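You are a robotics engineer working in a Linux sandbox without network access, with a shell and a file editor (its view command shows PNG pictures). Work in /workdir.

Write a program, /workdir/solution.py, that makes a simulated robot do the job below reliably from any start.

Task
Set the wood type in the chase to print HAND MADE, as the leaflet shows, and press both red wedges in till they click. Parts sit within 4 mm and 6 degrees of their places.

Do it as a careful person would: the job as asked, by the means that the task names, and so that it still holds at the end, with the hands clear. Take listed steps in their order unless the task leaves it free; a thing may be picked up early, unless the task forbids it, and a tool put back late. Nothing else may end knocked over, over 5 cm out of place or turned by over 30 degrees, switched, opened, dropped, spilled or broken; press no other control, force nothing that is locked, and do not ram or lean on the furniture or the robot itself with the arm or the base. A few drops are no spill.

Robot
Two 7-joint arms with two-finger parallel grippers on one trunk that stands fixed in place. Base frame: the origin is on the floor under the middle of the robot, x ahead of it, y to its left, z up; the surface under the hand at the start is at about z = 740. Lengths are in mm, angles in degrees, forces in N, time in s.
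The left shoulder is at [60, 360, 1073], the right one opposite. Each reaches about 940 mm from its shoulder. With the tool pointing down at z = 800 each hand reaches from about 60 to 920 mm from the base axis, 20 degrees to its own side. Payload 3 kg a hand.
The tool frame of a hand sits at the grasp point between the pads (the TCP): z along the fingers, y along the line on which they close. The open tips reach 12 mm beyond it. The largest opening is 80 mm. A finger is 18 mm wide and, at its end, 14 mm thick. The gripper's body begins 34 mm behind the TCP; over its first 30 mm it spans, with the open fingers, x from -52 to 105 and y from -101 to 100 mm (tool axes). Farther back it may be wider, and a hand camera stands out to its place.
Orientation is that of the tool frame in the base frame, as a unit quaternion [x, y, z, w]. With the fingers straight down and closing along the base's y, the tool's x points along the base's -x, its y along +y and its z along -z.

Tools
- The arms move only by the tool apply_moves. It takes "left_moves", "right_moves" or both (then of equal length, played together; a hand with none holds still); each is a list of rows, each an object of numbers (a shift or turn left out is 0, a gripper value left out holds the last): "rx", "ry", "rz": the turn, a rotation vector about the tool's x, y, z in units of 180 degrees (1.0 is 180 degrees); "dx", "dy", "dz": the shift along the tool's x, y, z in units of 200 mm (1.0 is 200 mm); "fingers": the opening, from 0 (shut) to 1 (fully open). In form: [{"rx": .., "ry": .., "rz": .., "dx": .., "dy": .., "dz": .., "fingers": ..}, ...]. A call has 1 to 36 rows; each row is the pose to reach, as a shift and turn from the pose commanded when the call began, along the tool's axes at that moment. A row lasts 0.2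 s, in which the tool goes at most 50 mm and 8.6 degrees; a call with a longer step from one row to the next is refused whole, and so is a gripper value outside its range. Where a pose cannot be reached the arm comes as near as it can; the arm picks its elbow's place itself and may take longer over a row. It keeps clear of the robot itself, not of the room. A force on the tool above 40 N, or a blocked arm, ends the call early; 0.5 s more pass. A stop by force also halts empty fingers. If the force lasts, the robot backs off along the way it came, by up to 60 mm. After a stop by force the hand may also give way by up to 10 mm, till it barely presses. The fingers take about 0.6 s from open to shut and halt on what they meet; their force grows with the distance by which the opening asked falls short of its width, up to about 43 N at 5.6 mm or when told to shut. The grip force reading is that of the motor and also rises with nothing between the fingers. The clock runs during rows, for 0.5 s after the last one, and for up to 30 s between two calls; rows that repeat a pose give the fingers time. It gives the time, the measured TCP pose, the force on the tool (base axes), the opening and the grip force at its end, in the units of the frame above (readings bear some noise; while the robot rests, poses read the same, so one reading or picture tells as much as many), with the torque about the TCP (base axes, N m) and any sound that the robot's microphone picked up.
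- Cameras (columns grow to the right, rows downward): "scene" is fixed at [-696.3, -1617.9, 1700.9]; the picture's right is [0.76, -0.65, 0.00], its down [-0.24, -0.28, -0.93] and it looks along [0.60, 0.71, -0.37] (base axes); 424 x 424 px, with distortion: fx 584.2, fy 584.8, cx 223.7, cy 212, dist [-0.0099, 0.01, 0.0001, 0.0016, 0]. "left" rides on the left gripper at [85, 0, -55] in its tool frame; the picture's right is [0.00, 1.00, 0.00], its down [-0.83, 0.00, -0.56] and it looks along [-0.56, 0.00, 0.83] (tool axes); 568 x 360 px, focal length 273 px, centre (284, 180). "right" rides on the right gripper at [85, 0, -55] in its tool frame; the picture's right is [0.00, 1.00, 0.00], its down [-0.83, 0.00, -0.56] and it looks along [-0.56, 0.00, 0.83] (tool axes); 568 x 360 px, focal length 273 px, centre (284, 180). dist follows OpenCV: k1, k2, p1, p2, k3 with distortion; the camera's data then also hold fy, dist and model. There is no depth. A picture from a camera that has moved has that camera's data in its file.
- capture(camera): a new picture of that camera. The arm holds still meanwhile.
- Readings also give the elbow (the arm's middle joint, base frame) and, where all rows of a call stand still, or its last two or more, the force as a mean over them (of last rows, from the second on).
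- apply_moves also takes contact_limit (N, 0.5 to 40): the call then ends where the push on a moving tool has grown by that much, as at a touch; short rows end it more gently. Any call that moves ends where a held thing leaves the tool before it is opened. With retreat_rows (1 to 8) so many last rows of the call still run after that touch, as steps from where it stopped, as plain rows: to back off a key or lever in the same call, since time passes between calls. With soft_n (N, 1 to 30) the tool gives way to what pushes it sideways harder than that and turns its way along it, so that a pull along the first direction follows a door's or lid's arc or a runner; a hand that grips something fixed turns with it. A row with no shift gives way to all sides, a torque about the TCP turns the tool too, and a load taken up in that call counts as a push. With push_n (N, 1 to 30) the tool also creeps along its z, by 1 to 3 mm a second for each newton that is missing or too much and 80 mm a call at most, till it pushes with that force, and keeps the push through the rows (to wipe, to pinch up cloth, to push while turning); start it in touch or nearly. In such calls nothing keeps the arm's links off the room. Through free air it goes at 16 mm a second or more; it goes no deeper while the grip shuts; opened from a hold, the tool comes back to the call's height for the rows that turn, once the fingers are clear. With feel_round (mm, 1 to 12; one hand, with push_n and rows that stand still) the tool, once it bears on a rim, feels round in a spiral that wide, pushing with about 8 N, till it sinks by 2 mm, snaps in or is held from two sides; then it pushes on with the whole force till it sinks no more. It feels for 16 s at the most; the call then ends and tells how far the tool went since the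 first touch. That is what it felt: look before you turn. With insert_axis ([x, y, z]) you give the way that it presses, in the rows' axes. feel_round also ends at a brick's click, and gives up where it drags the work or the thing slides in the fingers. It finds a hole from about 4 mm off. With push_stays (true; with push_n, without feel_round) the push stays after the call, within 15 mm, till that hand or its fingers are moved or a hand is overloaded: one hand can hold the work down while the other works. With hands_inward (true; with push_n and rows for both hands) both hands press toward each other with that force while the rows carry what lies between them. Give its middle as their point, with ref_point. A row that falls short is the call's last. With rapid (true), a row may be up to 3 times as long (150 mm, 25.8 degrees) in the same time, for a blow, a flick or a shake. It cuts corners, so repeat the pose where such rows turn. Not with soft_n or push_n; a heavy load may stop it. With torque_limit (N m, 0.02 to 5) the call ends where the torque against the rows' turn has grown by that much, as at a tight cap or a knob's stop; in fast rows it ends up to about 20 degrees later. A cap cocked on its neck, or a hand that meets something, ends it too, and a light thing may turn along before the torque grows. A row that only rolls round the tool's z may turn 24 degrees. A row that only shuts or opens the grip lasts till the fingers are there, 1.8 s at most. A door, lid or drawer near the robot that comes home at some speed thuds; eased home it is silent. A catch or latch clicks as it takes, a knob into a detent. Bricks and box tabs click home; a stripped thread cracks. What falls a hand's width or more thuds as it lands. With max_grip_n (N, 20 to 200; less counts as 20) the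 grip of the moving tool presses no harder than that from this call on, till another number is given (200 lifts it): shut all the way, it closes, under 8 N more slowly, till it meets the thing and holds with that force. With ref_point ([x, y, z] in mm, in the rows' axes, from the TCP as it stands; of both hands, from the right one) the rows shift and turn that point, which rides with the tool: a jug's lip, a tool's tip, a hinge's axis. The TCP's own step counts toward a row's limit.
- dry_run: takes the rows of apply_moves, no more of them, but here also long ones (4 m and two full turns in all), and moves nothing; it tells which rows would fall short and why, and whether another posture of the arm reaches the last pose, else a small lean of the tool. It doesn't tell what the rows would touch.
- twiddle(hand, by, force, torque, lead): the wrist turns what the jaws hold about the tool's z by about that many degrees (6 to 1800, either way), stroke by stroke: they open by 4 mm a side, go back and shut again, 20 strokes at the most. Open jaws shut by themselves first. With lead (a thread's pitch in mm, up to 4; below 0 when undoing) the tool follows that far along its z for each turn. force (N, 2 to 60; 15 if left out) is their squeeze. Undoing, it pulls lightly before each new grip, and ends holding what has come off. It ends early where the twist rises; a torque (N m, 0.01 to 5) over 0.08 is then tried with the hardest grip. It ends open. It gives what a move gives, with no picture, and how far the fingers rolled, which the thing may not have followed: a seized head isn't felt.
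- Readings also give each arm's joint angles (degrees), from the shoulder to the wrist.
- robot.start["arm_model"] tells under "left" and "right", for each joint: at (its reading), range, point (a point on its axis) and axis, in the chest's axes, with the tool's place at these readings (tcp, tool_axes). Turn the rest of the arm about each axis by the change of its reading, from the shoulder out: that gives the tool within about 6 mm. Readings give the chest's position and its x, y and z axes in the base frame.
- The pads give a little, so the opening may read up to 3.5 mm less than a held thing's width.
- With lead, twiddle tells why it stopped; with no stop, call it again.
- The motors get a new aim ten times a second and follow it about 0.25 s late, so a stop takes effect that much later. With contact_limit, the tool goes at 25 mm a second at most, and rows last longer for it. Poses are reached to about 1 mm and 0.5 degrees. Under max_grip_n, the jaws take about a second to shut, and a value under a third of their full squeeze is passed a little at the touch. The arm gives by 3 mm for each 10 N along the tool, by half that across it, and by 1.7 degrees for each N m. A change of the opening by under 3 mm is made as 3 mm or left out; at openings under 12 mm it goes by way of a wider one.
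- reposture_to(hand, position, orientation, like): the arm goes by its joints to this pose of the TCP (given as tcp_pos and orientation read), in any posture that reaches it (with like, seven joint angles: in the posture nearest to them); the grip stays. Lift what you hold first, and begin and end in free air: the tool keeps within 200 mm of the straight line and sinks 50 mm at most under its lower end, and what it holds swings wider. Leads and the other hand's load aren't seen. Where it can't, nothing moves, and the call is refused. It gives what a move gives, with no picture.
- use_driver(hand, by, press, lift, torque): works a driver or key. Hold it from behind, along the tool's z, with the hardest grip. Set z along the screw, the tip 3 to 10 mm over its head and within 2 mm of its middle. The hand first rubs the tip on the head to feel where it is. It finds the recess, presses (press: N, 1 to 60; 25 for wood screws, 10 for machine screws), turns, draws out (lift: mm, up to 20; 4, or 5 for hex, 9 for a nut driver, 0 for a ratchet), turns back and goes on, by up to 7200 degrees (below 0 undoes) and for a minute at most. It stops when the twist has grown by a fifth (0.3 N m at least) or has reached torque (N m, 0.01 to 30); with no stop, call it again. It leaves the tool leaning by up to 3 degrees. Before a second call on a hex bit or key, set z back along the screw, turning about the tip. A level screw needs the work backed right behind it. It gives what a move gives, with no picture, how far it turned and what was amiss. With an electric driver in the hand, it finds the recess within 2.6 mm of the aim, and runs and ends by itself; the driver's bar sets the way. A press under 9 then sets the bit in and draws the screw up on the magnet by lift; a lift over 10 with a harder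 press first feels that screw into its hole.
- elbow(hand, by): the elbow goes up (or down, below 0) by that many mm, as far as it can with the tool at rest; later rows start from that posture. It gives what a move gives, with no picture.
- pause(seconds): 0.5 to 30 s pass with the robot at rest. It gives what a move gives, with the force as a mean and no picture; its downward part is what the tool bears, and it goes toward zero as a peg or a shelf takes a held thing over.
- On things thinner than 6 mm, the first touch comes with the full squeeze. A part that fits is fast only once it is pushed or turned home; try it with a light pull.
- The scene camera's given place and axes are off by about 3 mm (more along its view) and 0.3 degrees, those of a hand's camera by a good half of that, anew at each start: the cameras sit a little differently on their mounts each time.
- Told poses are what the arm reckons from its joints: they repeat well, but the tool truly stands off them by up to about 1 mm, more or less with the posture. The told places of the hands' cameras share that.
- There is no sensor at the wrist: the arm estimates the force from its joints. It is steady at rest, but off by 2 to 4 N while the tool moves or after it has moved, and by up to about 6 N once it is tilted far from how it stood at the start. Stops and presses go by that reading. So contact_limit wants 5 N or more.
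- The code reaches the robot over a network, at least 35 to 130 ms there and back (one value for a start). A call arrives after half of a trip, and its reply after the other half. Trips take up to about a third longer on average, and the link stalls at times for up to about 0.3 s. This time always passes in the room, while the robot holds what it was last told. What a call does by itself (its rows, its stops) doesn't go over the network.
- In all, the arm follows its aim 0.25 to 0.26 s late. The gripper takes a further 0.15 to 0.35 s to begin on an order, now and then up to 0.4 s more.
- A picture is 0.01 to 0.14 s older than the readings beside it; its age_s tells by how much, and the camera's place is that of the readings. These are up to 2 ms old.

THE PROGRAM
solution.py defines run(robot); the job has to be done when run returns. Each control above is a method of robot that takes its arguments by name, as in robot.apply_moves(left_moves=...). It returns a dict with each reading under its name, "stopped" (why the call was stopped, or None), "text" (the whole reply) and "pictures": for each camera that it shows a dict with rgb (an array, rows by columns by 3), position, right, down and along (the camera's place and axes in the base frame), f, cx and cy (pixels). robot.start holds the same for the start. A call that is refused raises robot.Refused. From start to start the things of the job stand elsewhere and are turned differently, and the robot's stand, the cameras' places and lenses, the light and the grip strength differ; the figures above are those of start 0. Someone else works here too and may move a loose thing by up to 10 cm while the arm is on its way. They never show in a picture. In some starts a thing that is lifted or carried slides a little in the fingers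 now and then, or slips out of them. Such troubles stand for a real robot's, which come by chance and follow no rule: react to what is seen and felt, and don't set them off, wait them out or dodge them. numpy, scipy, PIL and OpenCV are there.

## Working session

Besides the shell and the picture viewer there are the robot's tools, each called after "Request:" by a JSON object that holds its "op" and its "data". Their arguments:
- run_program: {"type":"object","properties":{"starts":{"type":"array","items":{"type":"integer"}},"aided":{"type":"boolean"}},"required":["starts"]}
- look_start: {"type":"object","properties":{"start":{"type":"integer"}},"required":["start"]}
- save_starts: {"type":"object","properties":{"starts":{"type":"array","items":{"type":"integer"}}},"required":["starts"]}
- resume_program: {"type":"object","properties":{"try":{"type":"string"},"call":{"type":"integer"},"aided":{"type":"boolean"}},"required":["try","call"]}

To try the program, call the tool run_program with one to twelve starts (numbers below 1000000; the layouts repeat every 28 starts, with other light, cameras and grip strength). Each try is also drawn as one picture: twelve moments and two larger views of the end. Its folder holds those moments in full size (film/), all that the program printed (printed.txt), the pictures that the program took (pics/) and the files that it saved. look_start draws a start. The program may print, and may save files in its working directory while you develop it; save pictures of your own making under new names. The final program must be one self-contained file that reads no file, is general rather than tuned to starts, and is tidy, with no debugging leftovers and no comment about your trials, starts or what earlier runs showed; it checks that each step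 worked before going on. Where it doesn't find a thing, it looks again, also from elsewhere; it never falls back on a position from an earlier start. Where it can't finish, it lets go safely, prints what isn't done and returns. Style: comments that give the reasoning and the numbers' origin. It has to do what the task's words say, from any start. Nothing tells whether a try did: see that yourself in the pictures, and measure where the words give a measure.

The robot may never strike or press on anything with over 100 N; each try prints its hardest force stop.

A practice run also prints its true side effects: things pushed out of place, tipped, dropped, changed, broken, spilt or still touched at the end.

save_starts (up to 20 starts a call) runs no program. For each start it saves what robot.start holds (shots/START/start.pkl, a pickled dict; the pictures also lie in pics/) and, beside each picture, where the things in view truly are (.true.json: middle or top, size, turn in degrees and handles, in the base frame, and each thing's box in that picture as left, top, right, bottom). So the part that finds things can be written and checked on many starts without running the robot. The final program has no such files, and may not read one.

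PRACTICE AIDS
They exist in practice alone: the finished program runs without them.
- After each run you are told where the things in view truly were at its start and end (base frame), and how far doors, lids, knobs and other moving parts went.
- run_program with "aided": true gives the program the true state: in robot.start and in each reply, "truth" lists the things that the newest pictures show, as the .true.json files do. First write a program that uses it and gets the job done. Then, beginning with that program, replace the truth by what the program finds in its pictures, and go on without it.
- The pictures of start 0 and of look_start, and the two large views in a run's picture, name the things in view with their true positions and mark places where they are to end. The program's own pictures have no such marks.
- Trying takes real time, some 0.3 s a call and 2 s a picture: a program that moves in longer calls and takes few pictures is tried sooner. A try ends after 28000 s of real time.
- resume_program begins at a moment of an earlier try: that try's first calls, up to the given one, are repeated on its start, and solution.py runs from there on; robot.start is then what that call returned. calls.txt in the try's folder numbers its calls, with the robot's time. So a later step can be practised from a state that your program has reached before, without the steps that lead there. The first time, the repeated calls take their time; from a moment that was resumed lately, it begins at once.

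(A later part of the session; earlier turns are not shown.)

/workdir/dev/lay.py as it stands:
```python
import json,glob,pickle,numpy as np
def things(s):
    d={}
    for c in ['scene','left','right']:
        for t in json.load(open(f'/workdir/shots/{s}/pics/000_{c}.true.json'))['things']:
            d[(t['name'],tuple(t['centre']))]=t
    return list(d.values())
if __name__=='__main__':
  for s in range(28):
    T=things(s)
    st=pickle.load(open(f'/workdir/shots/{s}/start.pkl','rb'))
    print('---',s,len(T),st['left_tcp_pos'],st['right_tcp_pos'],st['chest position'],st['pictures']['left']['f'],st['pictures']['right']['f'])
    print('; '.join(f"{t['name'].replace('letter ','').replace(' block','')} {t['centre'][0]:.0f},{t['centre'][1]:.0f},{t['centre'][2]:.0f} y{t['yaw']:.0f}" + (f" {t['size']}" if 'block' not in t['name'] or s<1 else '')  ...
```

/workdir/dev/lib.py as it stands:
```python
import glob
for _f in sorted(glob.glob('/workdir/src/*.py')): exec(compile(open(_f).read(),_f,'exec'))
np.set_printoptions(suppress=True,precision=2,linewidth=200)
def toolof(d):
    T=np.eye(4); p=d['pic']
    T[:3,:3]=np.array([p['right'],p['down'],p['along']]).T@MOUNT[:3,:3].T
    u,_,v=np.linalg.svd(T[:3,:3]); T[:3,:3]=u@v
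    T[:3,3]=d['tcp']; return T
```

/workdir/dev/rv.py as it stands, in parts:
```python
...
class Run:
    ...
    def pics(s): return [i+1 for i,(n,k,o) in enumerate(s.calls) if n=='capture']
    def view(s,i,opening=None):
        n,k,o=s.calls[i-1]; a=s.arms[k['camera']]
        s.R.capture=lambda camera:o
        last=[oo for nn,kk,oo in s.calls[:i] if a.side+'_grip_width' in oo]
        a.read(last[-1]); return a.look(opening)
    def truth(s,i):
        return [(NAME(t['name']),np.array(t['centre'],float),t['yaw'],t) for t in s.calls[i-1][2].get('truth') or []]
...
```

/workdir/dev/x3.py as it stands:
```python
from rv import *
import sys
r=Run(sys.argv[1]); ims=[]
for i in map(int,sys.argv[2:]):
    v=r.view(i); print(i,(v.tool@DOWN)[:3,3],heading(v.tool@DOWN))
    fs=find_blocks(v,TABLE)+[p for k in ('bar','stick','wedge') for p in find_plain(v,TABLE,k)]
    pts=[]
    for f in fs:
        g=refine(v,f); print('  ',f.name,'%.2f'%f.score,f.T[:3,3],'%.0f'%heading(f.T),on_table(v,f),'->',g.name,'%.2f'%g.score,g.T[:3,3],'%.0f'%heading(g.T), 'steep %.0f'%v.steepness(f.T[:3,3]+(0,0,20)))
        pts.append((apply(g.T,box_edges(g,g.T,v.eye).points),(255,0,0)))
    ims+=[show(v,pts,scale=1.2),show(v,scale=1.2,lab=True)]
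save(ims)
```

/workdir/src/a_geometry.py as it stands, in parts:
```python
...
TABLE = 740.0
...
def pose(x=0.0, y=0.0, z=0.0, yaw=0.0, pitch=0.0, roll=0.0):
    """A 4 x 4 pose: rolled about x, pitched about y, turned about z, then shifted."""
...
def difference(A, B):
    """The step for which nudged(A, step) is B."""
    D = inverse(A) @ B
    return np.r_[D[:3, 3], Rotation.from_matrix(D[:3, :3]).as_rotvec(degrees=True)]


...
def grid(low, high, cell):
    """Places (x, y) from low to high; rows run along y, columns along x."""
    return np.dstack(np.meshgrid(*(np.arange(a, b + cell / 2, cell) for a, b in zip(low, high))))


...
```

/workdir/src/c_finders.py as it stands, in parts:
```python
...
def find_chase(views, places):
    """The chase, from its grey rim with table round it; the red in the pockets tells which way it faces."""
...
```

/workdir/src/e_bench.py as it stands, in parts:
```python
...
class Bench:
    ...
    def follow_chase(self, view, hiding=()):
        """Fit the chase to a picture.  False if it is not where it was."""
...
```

View /workdir/start0/pics/000_scene.png

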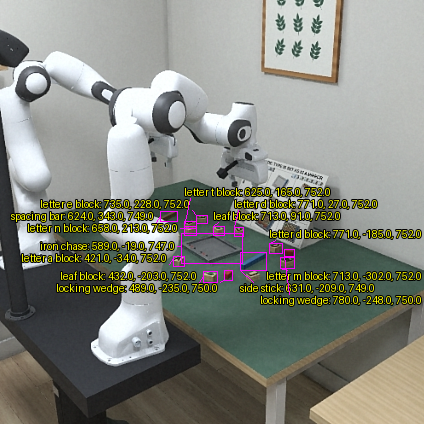

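```bash
cd /workdir && ls runs/014_start2 runs/014_start2/film | head -40; grep -n "== bar" -A32 runs/014_start2/log.txt | cut -c1-260 | head -90
```

```text
runs/014_start2:
calls.txt
film
film.png
log.txt
pics
printed.txt
rec.pkl
solution.py

runs/014_start2/film:
00_0s.png
01_25s.png
02_50s.png
03_78s.png
04_103s.png
05_124s.png
06_156s.png
07_189s.png
08_234s.png
09_296s.png
10_348s.png
11_409s.png
138:== bar left [731.94 188.45] cost 0 None
139-   #119 t175 l n4 [485.8, 62.2, 850.3] F [1.4, -1.7, 0.2] w 44.9 j [54, 18, -18, 134, 12, 30, -63]  
140-   #120 t177 l swing [563.9, 231.6, 850.2] j [0, 18, 14, 133, -8, 30, -69] 
141-   #121 t179 l n6 [731.6, 188.1, 819.0] F [2.8, -3.0, -1.2] w 80.0 j [5, 45, 11, 92, -11, 45, -67]  
142-   #122 pic [585.0, -100.0] -90.0 h 48,44,17 y0; a 20,44,17 y0; n -8,44,17 y0; leaf -65,44,17 y1; d -36,44,17 y0; stick 71,1,14 y-90
143-   #123 t181 l n5 [731.9, 187.0, 785.3] F [0.7, -0.9, 1.9] w 30.0 j [5, 48, 11, 90, -12, 42, -67]  
144-   #124 t183 l n5 [732.1, 187.1, 764.2] F [-0.3, -0.5, 0.4] w 30.0 j [5, 51, 10, 89, -12, 41, -67]  
145-   #125 t184 l n3 [732.0, 187.0, 764.0] F [-0.3, -0.4, 0.4] w 14.9 j [5, 51, 10, 89, -12, 41, -67]  
146-   #126 t186 l n2 [731.7, 187.6, 799.6] F [1.9, -0.7, -1.5] w 14.9 j [5, 47, 11, 91, -12, 44, -67]  
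147-   #127 t189 l n14 [595.2, -88.6, 800.7] F [1.0, -1.0, -0.2] w 14.9 j [28, 48, 14, 90, -15, 44, -42]  
148-   #128 pic [585.0, -100.0] -90.0 h 48,44,17 y0; a 20,44,17 y0; n -8,44,17 y0; leaf -65,44,17 y1; d -36,44,17 y0; bar -13,11,46 y0; stick 71,1,14 y-90
149-hold bar [-0.64 -0.09 -0.35  0.04  0.12  0.1 ] 0.99 [595.22 -87.9  775.89]
150-   #129 t191 l n4 [596.5, -88.8, 782.0] F [1.0, -2.3, -0.4] w 14.9 j [28, 50, 14, 89, -15, 43, -42]  
151-   #130 t192 l n3 [603.0, -93.8, 782.2] F [-2.9, -0.8, -0.9] w 14.9 j [29, 52, 14, 86, -15, 45, -42]  
152-   #131 t193 l n1 [602.8, -93.7, 782.1] F [0.5, -1.3, -1.1] w 14.9 j [29, 51, 14, 86, -15, 44, -42]  
153-seat bar drop 11.5 [-1.7 -0.3  0.4] chase 0.69 [584.57 -99.82 740.3 ] -90.1
154-   #132 t194 l n3 [603.7, -94.4, 782.0] F [1.0, -1.7, -2.0] w 21.0 j [29, 52, 14, 86, -15, 45, -42]  
155-   #133 t195 l n3 [603.1, -93.7, 851.1] F [-1.2, -2.5, -2.5] w 21.0 j [28, 44, 15, 88, -14, 50, -43]  
156-   #134 pic [585.0, -100.0] -90.0 h 48,46,17 y0; a 20,46,17 y0; n -8,46,17 y0; leaf -64,46,17 y0; d -36,46,17 y0; bar -9,17,14 y0; stick 71,1,14 y-90
157-== leaf left [ 362.64 -170.88] cost 0 None
158-   #135 t197 l n5 [459.1, 26.7, 852.1] F [1.2, -1.1, -0.6] w 21.0 j [20, 18, 19, 134, -11, 30, -43]  
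159-   #136 t199 l swing [317.7, -92.1, 849.6] j [75, 18, -14, 133, 8, 30, -36] 
160-   #137 t201 l n4 [362.1, -171.0, 817.8] F [1.6, -0.7, 0.2] w 79.6 j [71, 33, -10, 113, 10, 35, -37]  
161-   #138 pic [585.0, -100.0] -90.0 h 48,46,17 y0; a 20,46,17 y0; n -8,46,17 y0; leaf -64,46,17 y0; d -36,46,17 y0; bar -9,17,14 y0; stick 71,1,14 y-90
162-   #139 t203 l n5 [363.4, -172.2, 784.7] F [2.0, -1.5, 0.0] w 53.5 j [70, 37, -9, 112, 11, 32, -38]  
163-   #140 t204 l n5 [363.7, -172.0, 762.3] F [0.1, -1.0, 0.1] w 53.5 j [70, 40, -10, 111, 13, 30, -39]  
164-   #141 t206 l n3 [363.7, -171.9, 762.2] F [0.0, -1.2, 0.4] w 39.1 j [70, 40, -10, 111, 13, 30, -39]  
165-   #142 t207 l n2 [363.5, -172.1, 799.1] F [0.9, -1.3, -1.0] w 39.1 j [71, 35, -11, 112, 12, 33, -38]  
166-   #143 t210 l n10 [554.8, -144.4, 799.2] F [-0.2, -1.8, -1.5] w 39.1 j [55, 49, -12, 87, 12, 45, -52]  
167-   #144 pic [585.0, -100.0] -90.0 h 48,46,17 y0; a 20,46,17 y0; n -8,46,17 y0; leaf -64,46,17 y0; leaf 44,-30,49 y0; d -36,46,17 y0; bar -9,17,14 y0; stick 71,1,14 y-90
168-hold leaf [ 0.45  0.01  0.24  0.02  0.14 -0.02] 0.91 [ 554.67 -145.11  776.04]
169-   #145 t211 l n4 [555.2, -145.8, 779.6] F [0.0, -0.9, -0.9] w 39.1 j [55, 51, -11, 86, 12, 43, -52]  
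170-   #146 t212 l n2 [555.6, -149.0, 779.8] F [0.7, 2.2, -1.0] w 39.1 j [55, 52, -11, 85, 12, 45, -51]  
--
268:== bar left [850.92 208.06] cost 11 None
269-   #230 t329 l n3 [465.6, 35.2, 849.4] F [0.0, -3.7, 1.1] w 44.9 j [15, 18, 23, 134, -14, 30, -41]  
270-   #231 t333 l swing [568.1, 250.5, 849.5] j [23, 17, -10, 133, 6, 30, 66] 
271-   #232 t335 l n8 [839.9, 191.1, 831.3] F [0.7, -2.1, 0.2] w 80.0 j [18, 67, -10, 49, 5, 64, 70]  
272-   #233 pic [585.0, -100.0] -90.0 h 48,46,17 y0; a 20,46,17 y0; n -8,46,17 y0; d -36,-30,17 y0; leaf -64,46,17 y0; leaf 48,-29,17 y0; m 20,-29,17 y0; a -8,-29,17 y0; d -36,46,17 y0; e -64,-30,17 y0; bar -9,18,14 y0; stick 71,1,14 y-90
273-   #234 t337 l n5 [840.2, 192.8, 785.6] F [-1.2, -1.1, -0.5] w 29.8 j [18, 72, -10, 47, 5, 60, 71]  
274-   #235 t338 l n5 [840.7, 192.5, 765.0] F [2.4, -0.3, -0.8] w 29.8 j [17, 75, -9, 43, 5, 60, 71]  
275-   #236 t340 l n3 [840.6, 192.5, 764.5] F [1.9, -0.3, -1.7] w 14.9 j [17, 75, -9, 43, 5, 60, 71]  
276-   #237 t341 l n2 [840.6, 193.1, 800.8] F [0.8, -1.3, -1.2] w 14.9 j [18, 70, -10, 48, 5, 61, 70]  
277-   #238 t346 l n24 [523.1, -68.3, 801.8] F [1.7, -2.7, 0.0] w 14.9 j [17, 40, 26, 110, -23, 32, -34]  
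278-   #239 pic [585.0, -100.0] -90.0 h 48,46,17 y0; a 20,46,17 y0; n -8,46,17 y0; d -36,-30,17 y0; leaf -64,46,17 y0; leaf 48,-29,17 y0; m 20,-29,17 y0; a -8,-29,17 y0; d -36,46,17 y0; e -64,-30,17 y0; bar -9,18,14 y0; bar -13,-62,46 y0; stick 71,1,14 y-90
279-hold bar [ 0.54 -0.06 -0.46  0.05  0.18 -0.02] 0.94 [523.   -88.61 775.52]
280-   #240 t348 l n4 [523.8, -68.3, 782.8] F [0.7, -0.3, -2.8] w 14.9 j [18, 42, 24, 109, -24, 31, -33]  
281-   #241 t350 l n7 [546.8, -72.3, 782.2] F [-4.2, 0.8, 2.1] w 14.9 j [17, 45, 24, 104, -24, 33, -35]  
282-   #242 t350 l n1 [546.7, -72.7, 781.9] F [-2.2, 0.9, 2.3] w 14.9 j [18, 45, 24, 104, -24, 33, -35]  
283-seat bar drop 11.5 [-2.1 -0.1 -0.5] chase 0.92 [585.05 -99.72 740.22] -90.0
284-   #243 t352 l n3 [547.8, -72.8, 782.1] F [-0.6, 0.5, 1.8] w 21.0 j [18, 45, 24, 104, -24, 33, -35]  
285-   #244 t353 l n3 [547.2, -72.3, 852.1] F [0.2, -1.9, -0.7] w 21.0 j [15, 37, 28, 106, -20, 39, -37]  
286-   #245 pic [585.0, -100.0] -90.0 h 48,46,17 y0; a 20,46,17 y0; n -8,46,17 y0; d -36,-10,17 y0; leaf -64,46,17 y0; leaf 48,-10,17 y0; m 20,-10,17 y0; a -8,-10,17 y0; d -36,46,17 y0; e -64,-10,17 y0; bar -9,18,14 y0; bar -9,-39,14 y0; stick 71,1,14 y-90
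287-== wedge right [ 660.9  -275.84] cost 0 None
288-   #246 t355 l n3 [449.6, 15.3, 852.0] F [0.9, 0.7, -0.8] w 21.0 j [10, 20, 30, 133, -19, 31, -35]  
289-   #247 t357 l swing [339.5, 440.6, 1100.1] j [-16, -50, 0, 157, 0, 73, -16] 
290-   #248 t360 r swing [575.4, -290.1, 849.9] j [-5, 17, 12, 133, -7, 30, -61] 
291-   #249 t361 r n4 [659.3, -279.0, 819.0] F [0.7, -0.1, 0.8] w 80.0 j [-2, 32, 10, 115, -10, 34, -60]  
292-   #250 pic [585.0, -100.0] -90.0 h 48,46,17 y0; a 20,46,17 y0; n -8,46,17 y0; d -36,-10,17 y0; leaf -64,46,17 y0; leaf 48,-10,17 y0; m 20,-10,17 y0; a -8,-10,17 y0; d -36,46,17 y0; e -64,-10,17 y0; bar -9,18,14 y0; bar -9,-39,14 y0; stick 71,1,14 y-90
293-   #251 t363 r n5 [659.5, -277.0, 787.4] F [2.0, 0.7, 0.9] w 44.1 j [-2, 36, 9, 114, -11, 31, -59]  
294-   #252 t365 r n5 [659.5, -276.5, 764.1] F [0.8, -1.7, 0.4] w 44.1 j [-1, 39, 9, 113, -12, 29, -59]  
295-   #253 t366 r n3 [659.4, -276.5, 763.9] F [0.7, -1.7, 0.6] w 29.0 j [-1, 39, 9, 113, -12, 29, -59]  
296-   #254 t367 r n2 [660.1, -277.1, 799.8] F [1.2, 0.6, -1.7] w 29.0 j [-2, 34, 10, 114, -11, 32, -59]  
297-   #255 t370 r n12 [524.0, -50.5, 801.2] F [1.4, 0.1, -0.2] w 29.0 j [35, 28, -2, 125, 1, 27, 32]  
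298-   #256 pic [585.0, -100.0] -90.0 h 48,46,17 y0; a 20,46,17 y0; n -8,46,17 y0; d -36,-10,17 y0; leaf -64,46,17 y0; leaf 48,-10,17 y0; m 20,-10,17 y0; a -8,-10,17 y0; d -36,46,17 y0; e -64,-10,17 y0; bar -9,18,14 y0; bar -9,-39,14 y0; stick 71,1,14 y-90; we
299-hold wedge [ 0.03  1.01 -0.05 -0.35  0.01  0.  ] 0.71 [528.09 -50.46 776.35]
300-   #257 t372 r n4 [520.9, -51.3, 781.5] F [1.1, 0.2, 0.6] w 29.0 j [35, 30, -1, 125, 2, 24, 33]  
```

View /workdir/runs/014_start2/film.png

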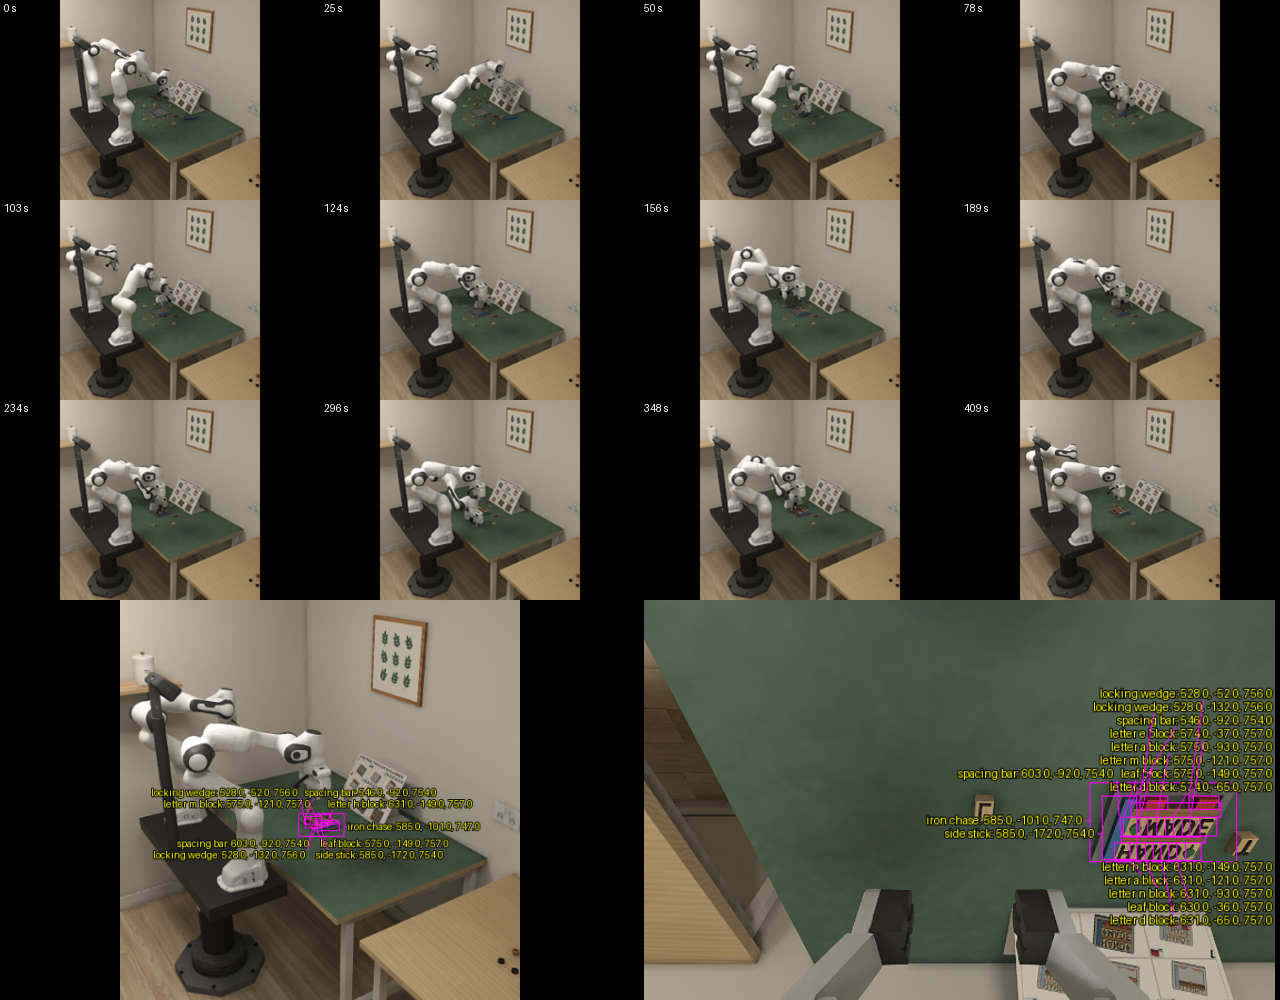

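```bash
cd /workdir && sed -n 300,345p runs/014_start2/log.txt | cut -c1-150; cat runs/014_start2/printed.txt | head; ls runs/014_start2/pics | tail -8
```

```text
   #257 t372 r n4 [520.9, -51.3, 781.5] F [1.1, 0.2, 0.6] w 29.0 j [35, 30, -1, 125, 2, 24, 33]  
   #258 t373 r n2 [523.9, -51.7, 781.7] F [-0.4, 0.4, -1.0] w 29.0 j [35, 31, -1, 124, 2, 25, 33]  
   #259 t374 r n3 [524.9, -51.3, 770.4] F [3.1, -0.7, 0.3] w 29.0 j [35, 32, -1, 124, 2, 24, 33]  
seat wedge drop 0.5 [ 0.5 -0.   0.4] chase 0.83 [ 583.51 -100.04  740.12] -90.0
   #260 t376 r n6 [524.9, -50.9, 768.8] F [-4.3, -4.4, 21.6] w 29.0 j [35, 33, -1, 124, 2, 24, 32]  {'heard': 'snap'}
pressed True
   #261 t378 r n3 [524.8, -51.0, 768.8] F [0.8, -1.1, -1.1] w 35.1 j [35, 33, -1, 124, 2, 24, 32]  
   #262 t379 r n3 [523.8, -51.8, 828.5] F [0.7, -0.5, 0.3] w 35.1 j [35, 24, -2, 126, 1, 29, 33]  
   #263 pic [585.0, -100.0] -90.0 h 48,46,17 y0; a 20,46,17 y0; n -8,46,17 y0; d -36,-10,17 y0; leaf -64,46,17 y0; leaf 48,-10,17 y0; m 20,-10,17 y0; 
== wedge left [770.66  45.44] cost 5 None
   #264 t380 r n1 [493.1, -71.8, 850.4] F [2.9, 2.5, -0.9] w 35.1 j [35, 17, -2, 134, 1, 29, 33]  
   #265 t382 r swing [339.8, -440.0, 1099.8] j [-15, -50, -1, 157, 0, 73, -16] 
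   #266 t385 l swing [535.7, 149.4, 850.3] j [7, 18, 16, 133, -10, 30, -11] 
   #267 t387 l n7 [768.8, 47.7, 819.6] F [0.5, -1.8, -1.0] w 80.0 j [16, 58, 12, 68, -11, 50, -14]  
   #268 pic [585.0, -100.0] -90.0 h 48,46,17 y0; a 20,46,17 y0; n -8,46,17 y0; d -36,-10,17 y0; leaf -64,46,17 y0; leaf 48,-10,17 y0; m 20,-10,17 y0; 
   #269 t389 l n5 [769.3, 48.4, 787.7] F [0.8, -2.4, -0.6] w 44.1 j [16, 61, 12, 67, -11, 48, -15]  
   #270 t390 l n5 [769.0, 47.9, 765.6] F [1.4, -0.8, 0.6] w 44.1 j [16, 64, 11, 65, -11, 47, -15]  
   #271 t392 l n3 [769.1, 48.0, 765.2] F [0.9, -0.7, 0.3] w 29.0 j [16, 64, 11, 65, -11, 47, -15]  
   #272 t393 l n2 [768.7, 48.5, 800.6] F [0.2, -1.3, 0.7] w 29.0 j [16, 60, 12, 68, -10, 49, -15]  
   #273 t396 l n14 [522.6, -131.2, 801.2] F [1.2, -3.7, -1.2] w 29.0 j [46, 42, 1, 100, -8, 35, 53]  
   #274 pic [585.0, -100.0] -90.0 h 48,46,17 y0; a 20,46,17 y0; n -8,46,17 y0; d -36,-10,17 y0; leaf -64,46,17 y0; leaf 48,-10,17 y0; m 20,-10,17 y0; 
hold wedge [ 0.    0.54 -0.87 -0.55  0.01 -0.  ] 0.69 [ 526.23 -130.83  774.94]
   #275 t398 l n4 [522.2, -130.9, 784.0] F [-0.4, -1.9, -1.8] w 29.0 j [47, 44, 0, 100, -8, 33, 54]  
   #276 t399 l n2 [524.4, -131.2, 783.8] F [0.1, -1.2, -3.0] w 29.0 j [47, 44, 0, 99, -8, 33, 54]  
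   #277 t400 l n2 [524.2, -131.3, 777.6] F [1.4, -1.7, -0.3] w 29.0 j [47, 45, 0, 99, -8, 33, 54]  
seat wedge drop 6.5 [-0.5 -0.2 -0.5] chase 0.94 [583.73 -99.72 740.21] -90.0
   #278 t402 l n6 [525.6, -131.4, 770.0] F [-8.2, 9.0, 21.7] w 29.0 j [47, 46, 0, 98, -8, 33, 54]  {'heard': 'snap'}
pressed True
   #279 t404 l n3 [525.7, -131.2, 770.1] F [1.5, 0.2, 1.3] w 34.9 j [46, 46, 0, 98, -8, 32, 53]  
   #280 t405 l n3 [526.3, -130.4, 830.4] F [2.0, -2.4, -1.0] w 35.1 j [46, 39, 1, 100, -7, 37, 53]  
   #281 pic [585.0, -101.0] -90.0 h 48,46,17 y0; a 20,46,17 y0; n -8,46,17 y0; d -36,-11,17 y0; leaf -65,45,17 y0; leaf 48,-10,17 y0; m 20,-10,17 y0; 
   #282 t407 l n4 [418.2, -17.4, 849.5] F [1.0, -2.0, -0.1] w 35.1 j [42, 17, 4, 134, -3, 29, 49]  
   #283 t409 l swing [340.0, 439.8, 1100.3] j [-15, -50, 0, 157, 0, 73, -16] 
300_right.json
300_right.png
306_left.json
306_left.png
312_left.json
312_left.png
319_left.json
319_left.png
```

```bash
cd /workdir && mkdir -p old && cp -r src old/src_v14 && cat dev/lays.py dev/ft.py && cat > dev/x5.py <<'EOF'
from rv import *
import glob,os,time
# chase refinement in the survey pictures
for run in sorted(glob.glob('/workdir/runs/014*')):
    r=Run(os.path.basename(run)); ids=r.pics()[:8]; views=[r.view(i) for i in ids]
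    b=Bench(); t=time.time(); b.chase,s=find_chase(views,grid((250,-500),(1000,500),4.0)); 
    tr=[t for i in ids for t in r.truth(i) if t[0]=='chase'][0]; Tt=pose(*tr[1][:2],TABLE,tr[2])
    print(run[-10:],'%.2f'%s,difference(Tt,b.chase)[[0,1,2,5]])
    for v in views:
        ok=b.follow_chase(v); print('    ',ok,'%.2f'%b.last_fit[0],b.last_fit[1][:3],difference(Tt,b.chase)[[0,1,2,5]]) if b.last_fit[0]>0 else 0
EOF
cd dev && python3 x5.py 2>&1 | head -60; python3 x3.py 014_start1 283
```

```text
from ft import *
import os
def layout(s):
    V,parts,C=startviews(s); st=pickle.load(open(f'/workdir/shots/{s}/start.pkl','rb'))
    class R: start=st
    j=Job(R); b=j.bench; b.chase=C; b.loose=parts; fn=f'/tmp/lay{s}.pkl'
    if not os.path.exists(fn):
        L=find_leaflet([v for _,v in V]); ex=[]
        for v in V:
            for f in find_blocks(v[1],TABLE):
                if f.score>0.8 and not any(same_thing(f,p) for p in parts+ex) and on_table(v[1],f): ex.append(f)
        pickle.dump((L.T,[(f.name,f.T) for f in ex]),open(fn,'wb'))
    T,ex=pickle.load(open(fn,'rb')); parts+=[Part(*e) for e in ex]
    b.leaflet=Box(T,(0,-LEAFLET_HALF,-150),(300,LEAFLET_HALF,300)); return j
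from gl import *
import time,sys,pickle
from lay import things
def startviews(s):
    st=pickle.load(open(f'/workdir/shots/{s}/start.pkl','rb')); out=[]
    for h in ('left','right'):
        d=dict(pic=st['pictures'][h],tcp=st[h+'_tcp_pos']); cast=table_hue([d['pic']])
        out.append(('start',View(d['pic'],toolof(d),pose(*true_mount(d['pic'],80,cast)[0])@MOUNT,80,cast)))
    T=things(s)
    return out,[Part(NAME(t['name']),pose(*t['centre'][:2],TABLE,t['yaw'])) for t in T if t['name']!='iron chase'],[pose(*t['centre'][:2],TABLE,t['yaw']) for t in T if t['name']=='iron chase'][0]
if __name__=='__main__':
  good={}
  for run in ['005_start0','005_start3','005_start5']+list(range(28)):
    V,parts,C=views(run) if type(run)==str else startviews(run)
    Cf,sc=find_chase([v for tag,v in V if tag in('survey','start')],grid((250,-450),(950,450),4.0))
    if np.abs(difference(C,Cf)).max()>4: print(run,'chase',difference(C,Cf),sc)
    for k,(tag,v) in enumerate(V):
        t=time.time(); F=find_blocks(v,TABLE); t1=time.time()
        for kind in ('bar','stick','wedge'): F+=find_plain(v,TABLE,kind)
        msg=[]
        for f in F:
            if distance(f.T,C)<90: continue
            p=min(parts,key=lambda p:distance(p.T,f.T)); dy=wrap(heading(f.T)-heading(p.T),180 if p.name in SAME_BOTH_WAYS else 360)
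            if p.name==f.name and distance(p.T,f.T)<8 and abs(dy)<12: good.setdefault(f.kind,[]).append(f.score)
            elif f.name in 'TL' and f.score>0.75 and not any(q.name==f.name for q in parts): pass
            else: msg.append('FP %s %.2f (%s %d %d) r%d'%(f.name,f.score,p.name,distance(p.T,f.T),dy,distance(f.T,v.camera)))
        for p in parts:
            if not (v.labels_at(np.r_[p.box().corners(),p.T[None,:3,3]+(0,0,20)])==UNSEEN).any() and distance(p.T,v.camera)<1.2*(v.eye[2]-763) and not any(distance(p.T,f.T)<8 for f in F): msg.append('MISS %s r%d'%(p.name,distance(p.T,v.camera)))
        if msg: print(run,k,tag[:6],'%.1f %.1f'%(t1-t,time.time()-t1),'; '.join(msg))
  print({k:(len(g),np.percentile(g,[0,10,50]).round(2).tolist()) for k,g in good.items()})
014_start0 2.25 [0.93 1.07 0.   2.  ]
     True 0.96 [0.9  0.95 0.77] [1.05 1.36 0.09 0.19]
     True 1.00 [0.3  0.33 0.52] [ 0.58 -0.4   0.97  0.26]
     True 0.99 [0.38 0.24 0.62] [0.29 0.97 0.19 0.27]
     True 0.99 [0.82 0.59 0.72] [-0.08 -0.41  0.3   0.33]
     True 0.98 [0.28 0.3  0.52] [-0.64 -0.37  0.53  0.32]
     True 0.89 [0.34 0.24 0.61] [-0.43  0.45  0.42  0.39]
     True 1.00 [0.97 1.16 0.79] [ 0.52 -0.18 -0.03  0.47]
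014_start1 2.27 [-2.02  0.96  0.   -1.  ]
     True 1.00 [0.87 0.75 0.73] [-3.07 -0.24 -0.16  0.14]
     True 0.99 [0.3 0.3 0.5] [-1.27 -0.54 -0.31  0.11]
     True 0.91 [0.42 0.27 0.64] [-0.34  0.68 -0.17  0.05]
     True 0.99 [0.78 0.57 0.69] [ 1.35 -0.55  0.13 -0.16]
     True 0.98 [0.28 0.29 0.49] [ 0.38  0.08  0.25 -0.17]
     True 0.92 [0.37 0.27 0.61] [ 0.45  1.2  -0.05 -0.08]
     True 1.00 [1.02 1.31 0.79] [ 1.93  0.42 -0.04 -0.08]
014_start2 2.24 [0. 1. 0. 2.]
     True 0.98 [0.52 0.34 0.64] [-2.09 -0.92 -0.38 -0.08]
     True 1.00 [0.61 0.24 0.75] [-2.3  1.  -0.2 -0.4]
     True 0.99 [0.6  0.36 0.63] [ 1.35 -1.33 -0.15 -0.1 ]
     True 1.00 [0.19 0.29 0.47] [-0.   -1.62 -0.07 -0.03]
     True 0.88 [0.26 0.24 0.57] [-0.46  0.67  0.01 -0.01]
     True 1.00 [0.69 0.39 0.79] [ 0.56  0.82 -0.06  0.04]
014_start3 2.32 [-0.22  0.97  0.   -1.  ]
     True 0.97 [0.34 0.26 0.5 ] [0.5  0.25 0.33 0.39]
     False 1.00 [1.88 1.56 0.8 ] [0.5  0.25 0.33 0.39]
     True 0.95 [0.6  0.23 0.62] [-1.06 -0.93  0.69  0.17]
     True 0.99 [0.2  0.17 0.44] [ 0.38 -0.55  0.5   0.28]
     True 1.00 [1.41 0.97 0.8 ] [ 1.11 -1.23  0.    0.2 ]
014_start4 2.28 [-2.26 -1.97  0.    1.  ]
     True 0.98 [0.7  0.39 0.74] [ 0.74 -2.16 -0.01 -0.32]
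     True 0.99 [0.26 0.16 0.45] [-0.11 -1.33 -0.01 -0.44]
     True 0.96 [0.46 0.64 0.79] [-0.73 -1.58  0.   -0.38]
     False 1.00 [1.11 1.72 0.78] [-0.73 -1.58  0.   -0.38]
     True 1.00 [0.21 0.32 0.48] [-0.89  0.45  0.28 -0.54]
     True 0.97 [0.6  0.58 0.79] [-1.65 -0.09  0.   -0.44]
014_start9 2.28 [ 2.24  0.06  0.   -2.  ]
     True 1.00 [0.64 0.66 0.73] [ 2.04  1.16 -0.   -0.11]
     True 0.94 [0.21 0.2  0.44] [ 1.23  0.66 -0.2  -0.14]
     False 0.88 [1.58 1.72 0.79] [ 1.23  0.66 -0.2  -0.14]
     True 0.95 [0.27 0.18 0.45] [-0.58  0.34  0.59 -0.31]
283 [675.96 399.7  818.91] -122.8833275893525
   bar 0.91 [677.72 400.22 740.  ] 57 True -> bar 0.91 [676.93 399.21 739.78] 57 steep 54
```

```bash
cd /workdir/dev && (timeout 500 python3 ft.py > /tmp/ft.txt 2>&1; tail -40 /tmp/ft.txt | cut -c1-200)
```

```text
005_start0 1 survey 0.7 1.0 FP T 0.70 (D 5 -176) r363
005_start0 13 survey 0.8 0.4 FP T 0.76 (L 449 96) r391; FP L 0.74 (M 439 102) r393
005_start0 15 survey 1.4 0.9 MISS leaf r280
005_start0 16 survey 0.7 0.7 FP T 0.76 (M 419 -81) r333; FP L 0.72 (M 448 99) r361; FP bar 0.71 (M 434 -81) r346; FP bar 0.59 (M 454 96) r368
005_start5 13 survey 1.3 0.6 FP L 0.71 (stick 496 -66) r354; FP L 0.70 (stick 522 -66) r375; FP T 0.69 (stick 508 -66) r345; FP bar 0.70 (stick 551 -66) r425
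005_start5 16 survey 1.2 0.3 FP L 0.70 (stick 504 26) r301; FP L 0.68 (stick 488 -63) r310; FP leaf 0.68 (stick 499 -69) r303; FP bar 0.53 (stick 625 75) r481
0 0 start 0.7 1.1 FP bar 0.46 (wedge 149 6) r646
0 1 start 0.7 1.0 FP bar 0.72 (M 565 60) r758
1 1 start 0.4 1.4 FP bar 0.62 (wedge 380 81) r612
3 1 start 1.2 1.5 FP L 0.71 (D 143 -118) r462; FP bar 0.64 (D 562 44) r777
4 1 start 0.4 1.1 FP bar 0.69 (M 504 -123) r800
6 1 start 0.4 1.0 FP bar 0.69 (bar 11 -1) r747
7 0 start 0.9 0.9 FP bar 0.48 (stick 177 -49) r528
8 0 start 0.7 1.0 FP bar 0.55 (leaf 138 -65) r712
8 1 start 0.4 1.4 FP bar 0.74 (D 447 178) r875
10 1 start 0.4 1.8 FP leaf 0.91 (leaf 3 180) r393; FP bar 0.72 (stick 496 34) r905; FP bar 0.65 (stick 541 37) r940; FP bar 0.62 (stick 547 34) r956
11 0 start 0.7 1.3 FP M 0.69 (H 34 -31) r330
11 1 start 1.2 1.4 FP bar 0.67 (A 496 -139) r689
12 0 start 0.7 1.0 FP bar 0.50 (wedge 137 -59) r684
12 1 start 0.7 1.8 FP bar 0.62 (stick 410 -20) r689; MISS M r331; MISS D r398
13 1 start 0.8 1.4 FP bar 0.65 (stick 562 37) r758
14 0 start 0.7 1.1 FP bar 0.46 (stick 160 -55) r690
14 1 start 0.4 1.2 FP leaf 0.91 (leaf 2 179) r228; FP bar 0.69 (wedge 535 -82) r778
15 1 start 0.1 0.9 FP bar 0.64 (wedge 435 43) r484; FP bar 0.61 (wedge 474 35) r523
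16 0 start 0.6 1.2 FP bar 0.51 (wedge 222 -89) r730
17 1 start 0.5 1.2 FP bar 0.68 (stick 496 -19) r744
18 1 start 0.2 1.2 FP bar 0.69 (D 556 -74) r730
19 0 start 1.0 1.0 MISS E r380
20 1 start 1.1 1.3 FP L 0.71 (A 353 13) r466
22 1 start 0.2 0.9 FP bar 0.66 (wedge 526 -23) r793
23 0 start 0.8 1.1 MISS M r410
23 1 start 0.5 1.5 FP bar 0.65 (D 551 -64) r812; FP bar 0.64 (D 593 -61) r844; FP bar 0.60 (D 582 -61) r838; FP bar 0.54 (wedge 419 3) r628
24 1 start 0.4 1.5 FP bar 0.60 (M 563 114) r864; MISS M r328
26 1 start 0.2 1.1 FP bar 0.69 (D 490 35) r765; FP bar 0.52 (D 523 42) r795
27 1 start 0.3 1.0 FP bar 0.68 (D 507 34) r685; FP bar 0.57 (D 541 39) r715; FP bar 0.49 (D 365 47) r516
{'block': (369, [0.7, 0.79, 0.87]), 'bar': (90, [0.47, 0.71, 0.76]), 'stick': (55, [0.47, 0.65, 0.78]), 'wedge': (121, [0.45, 0.72, 0.83])}
```

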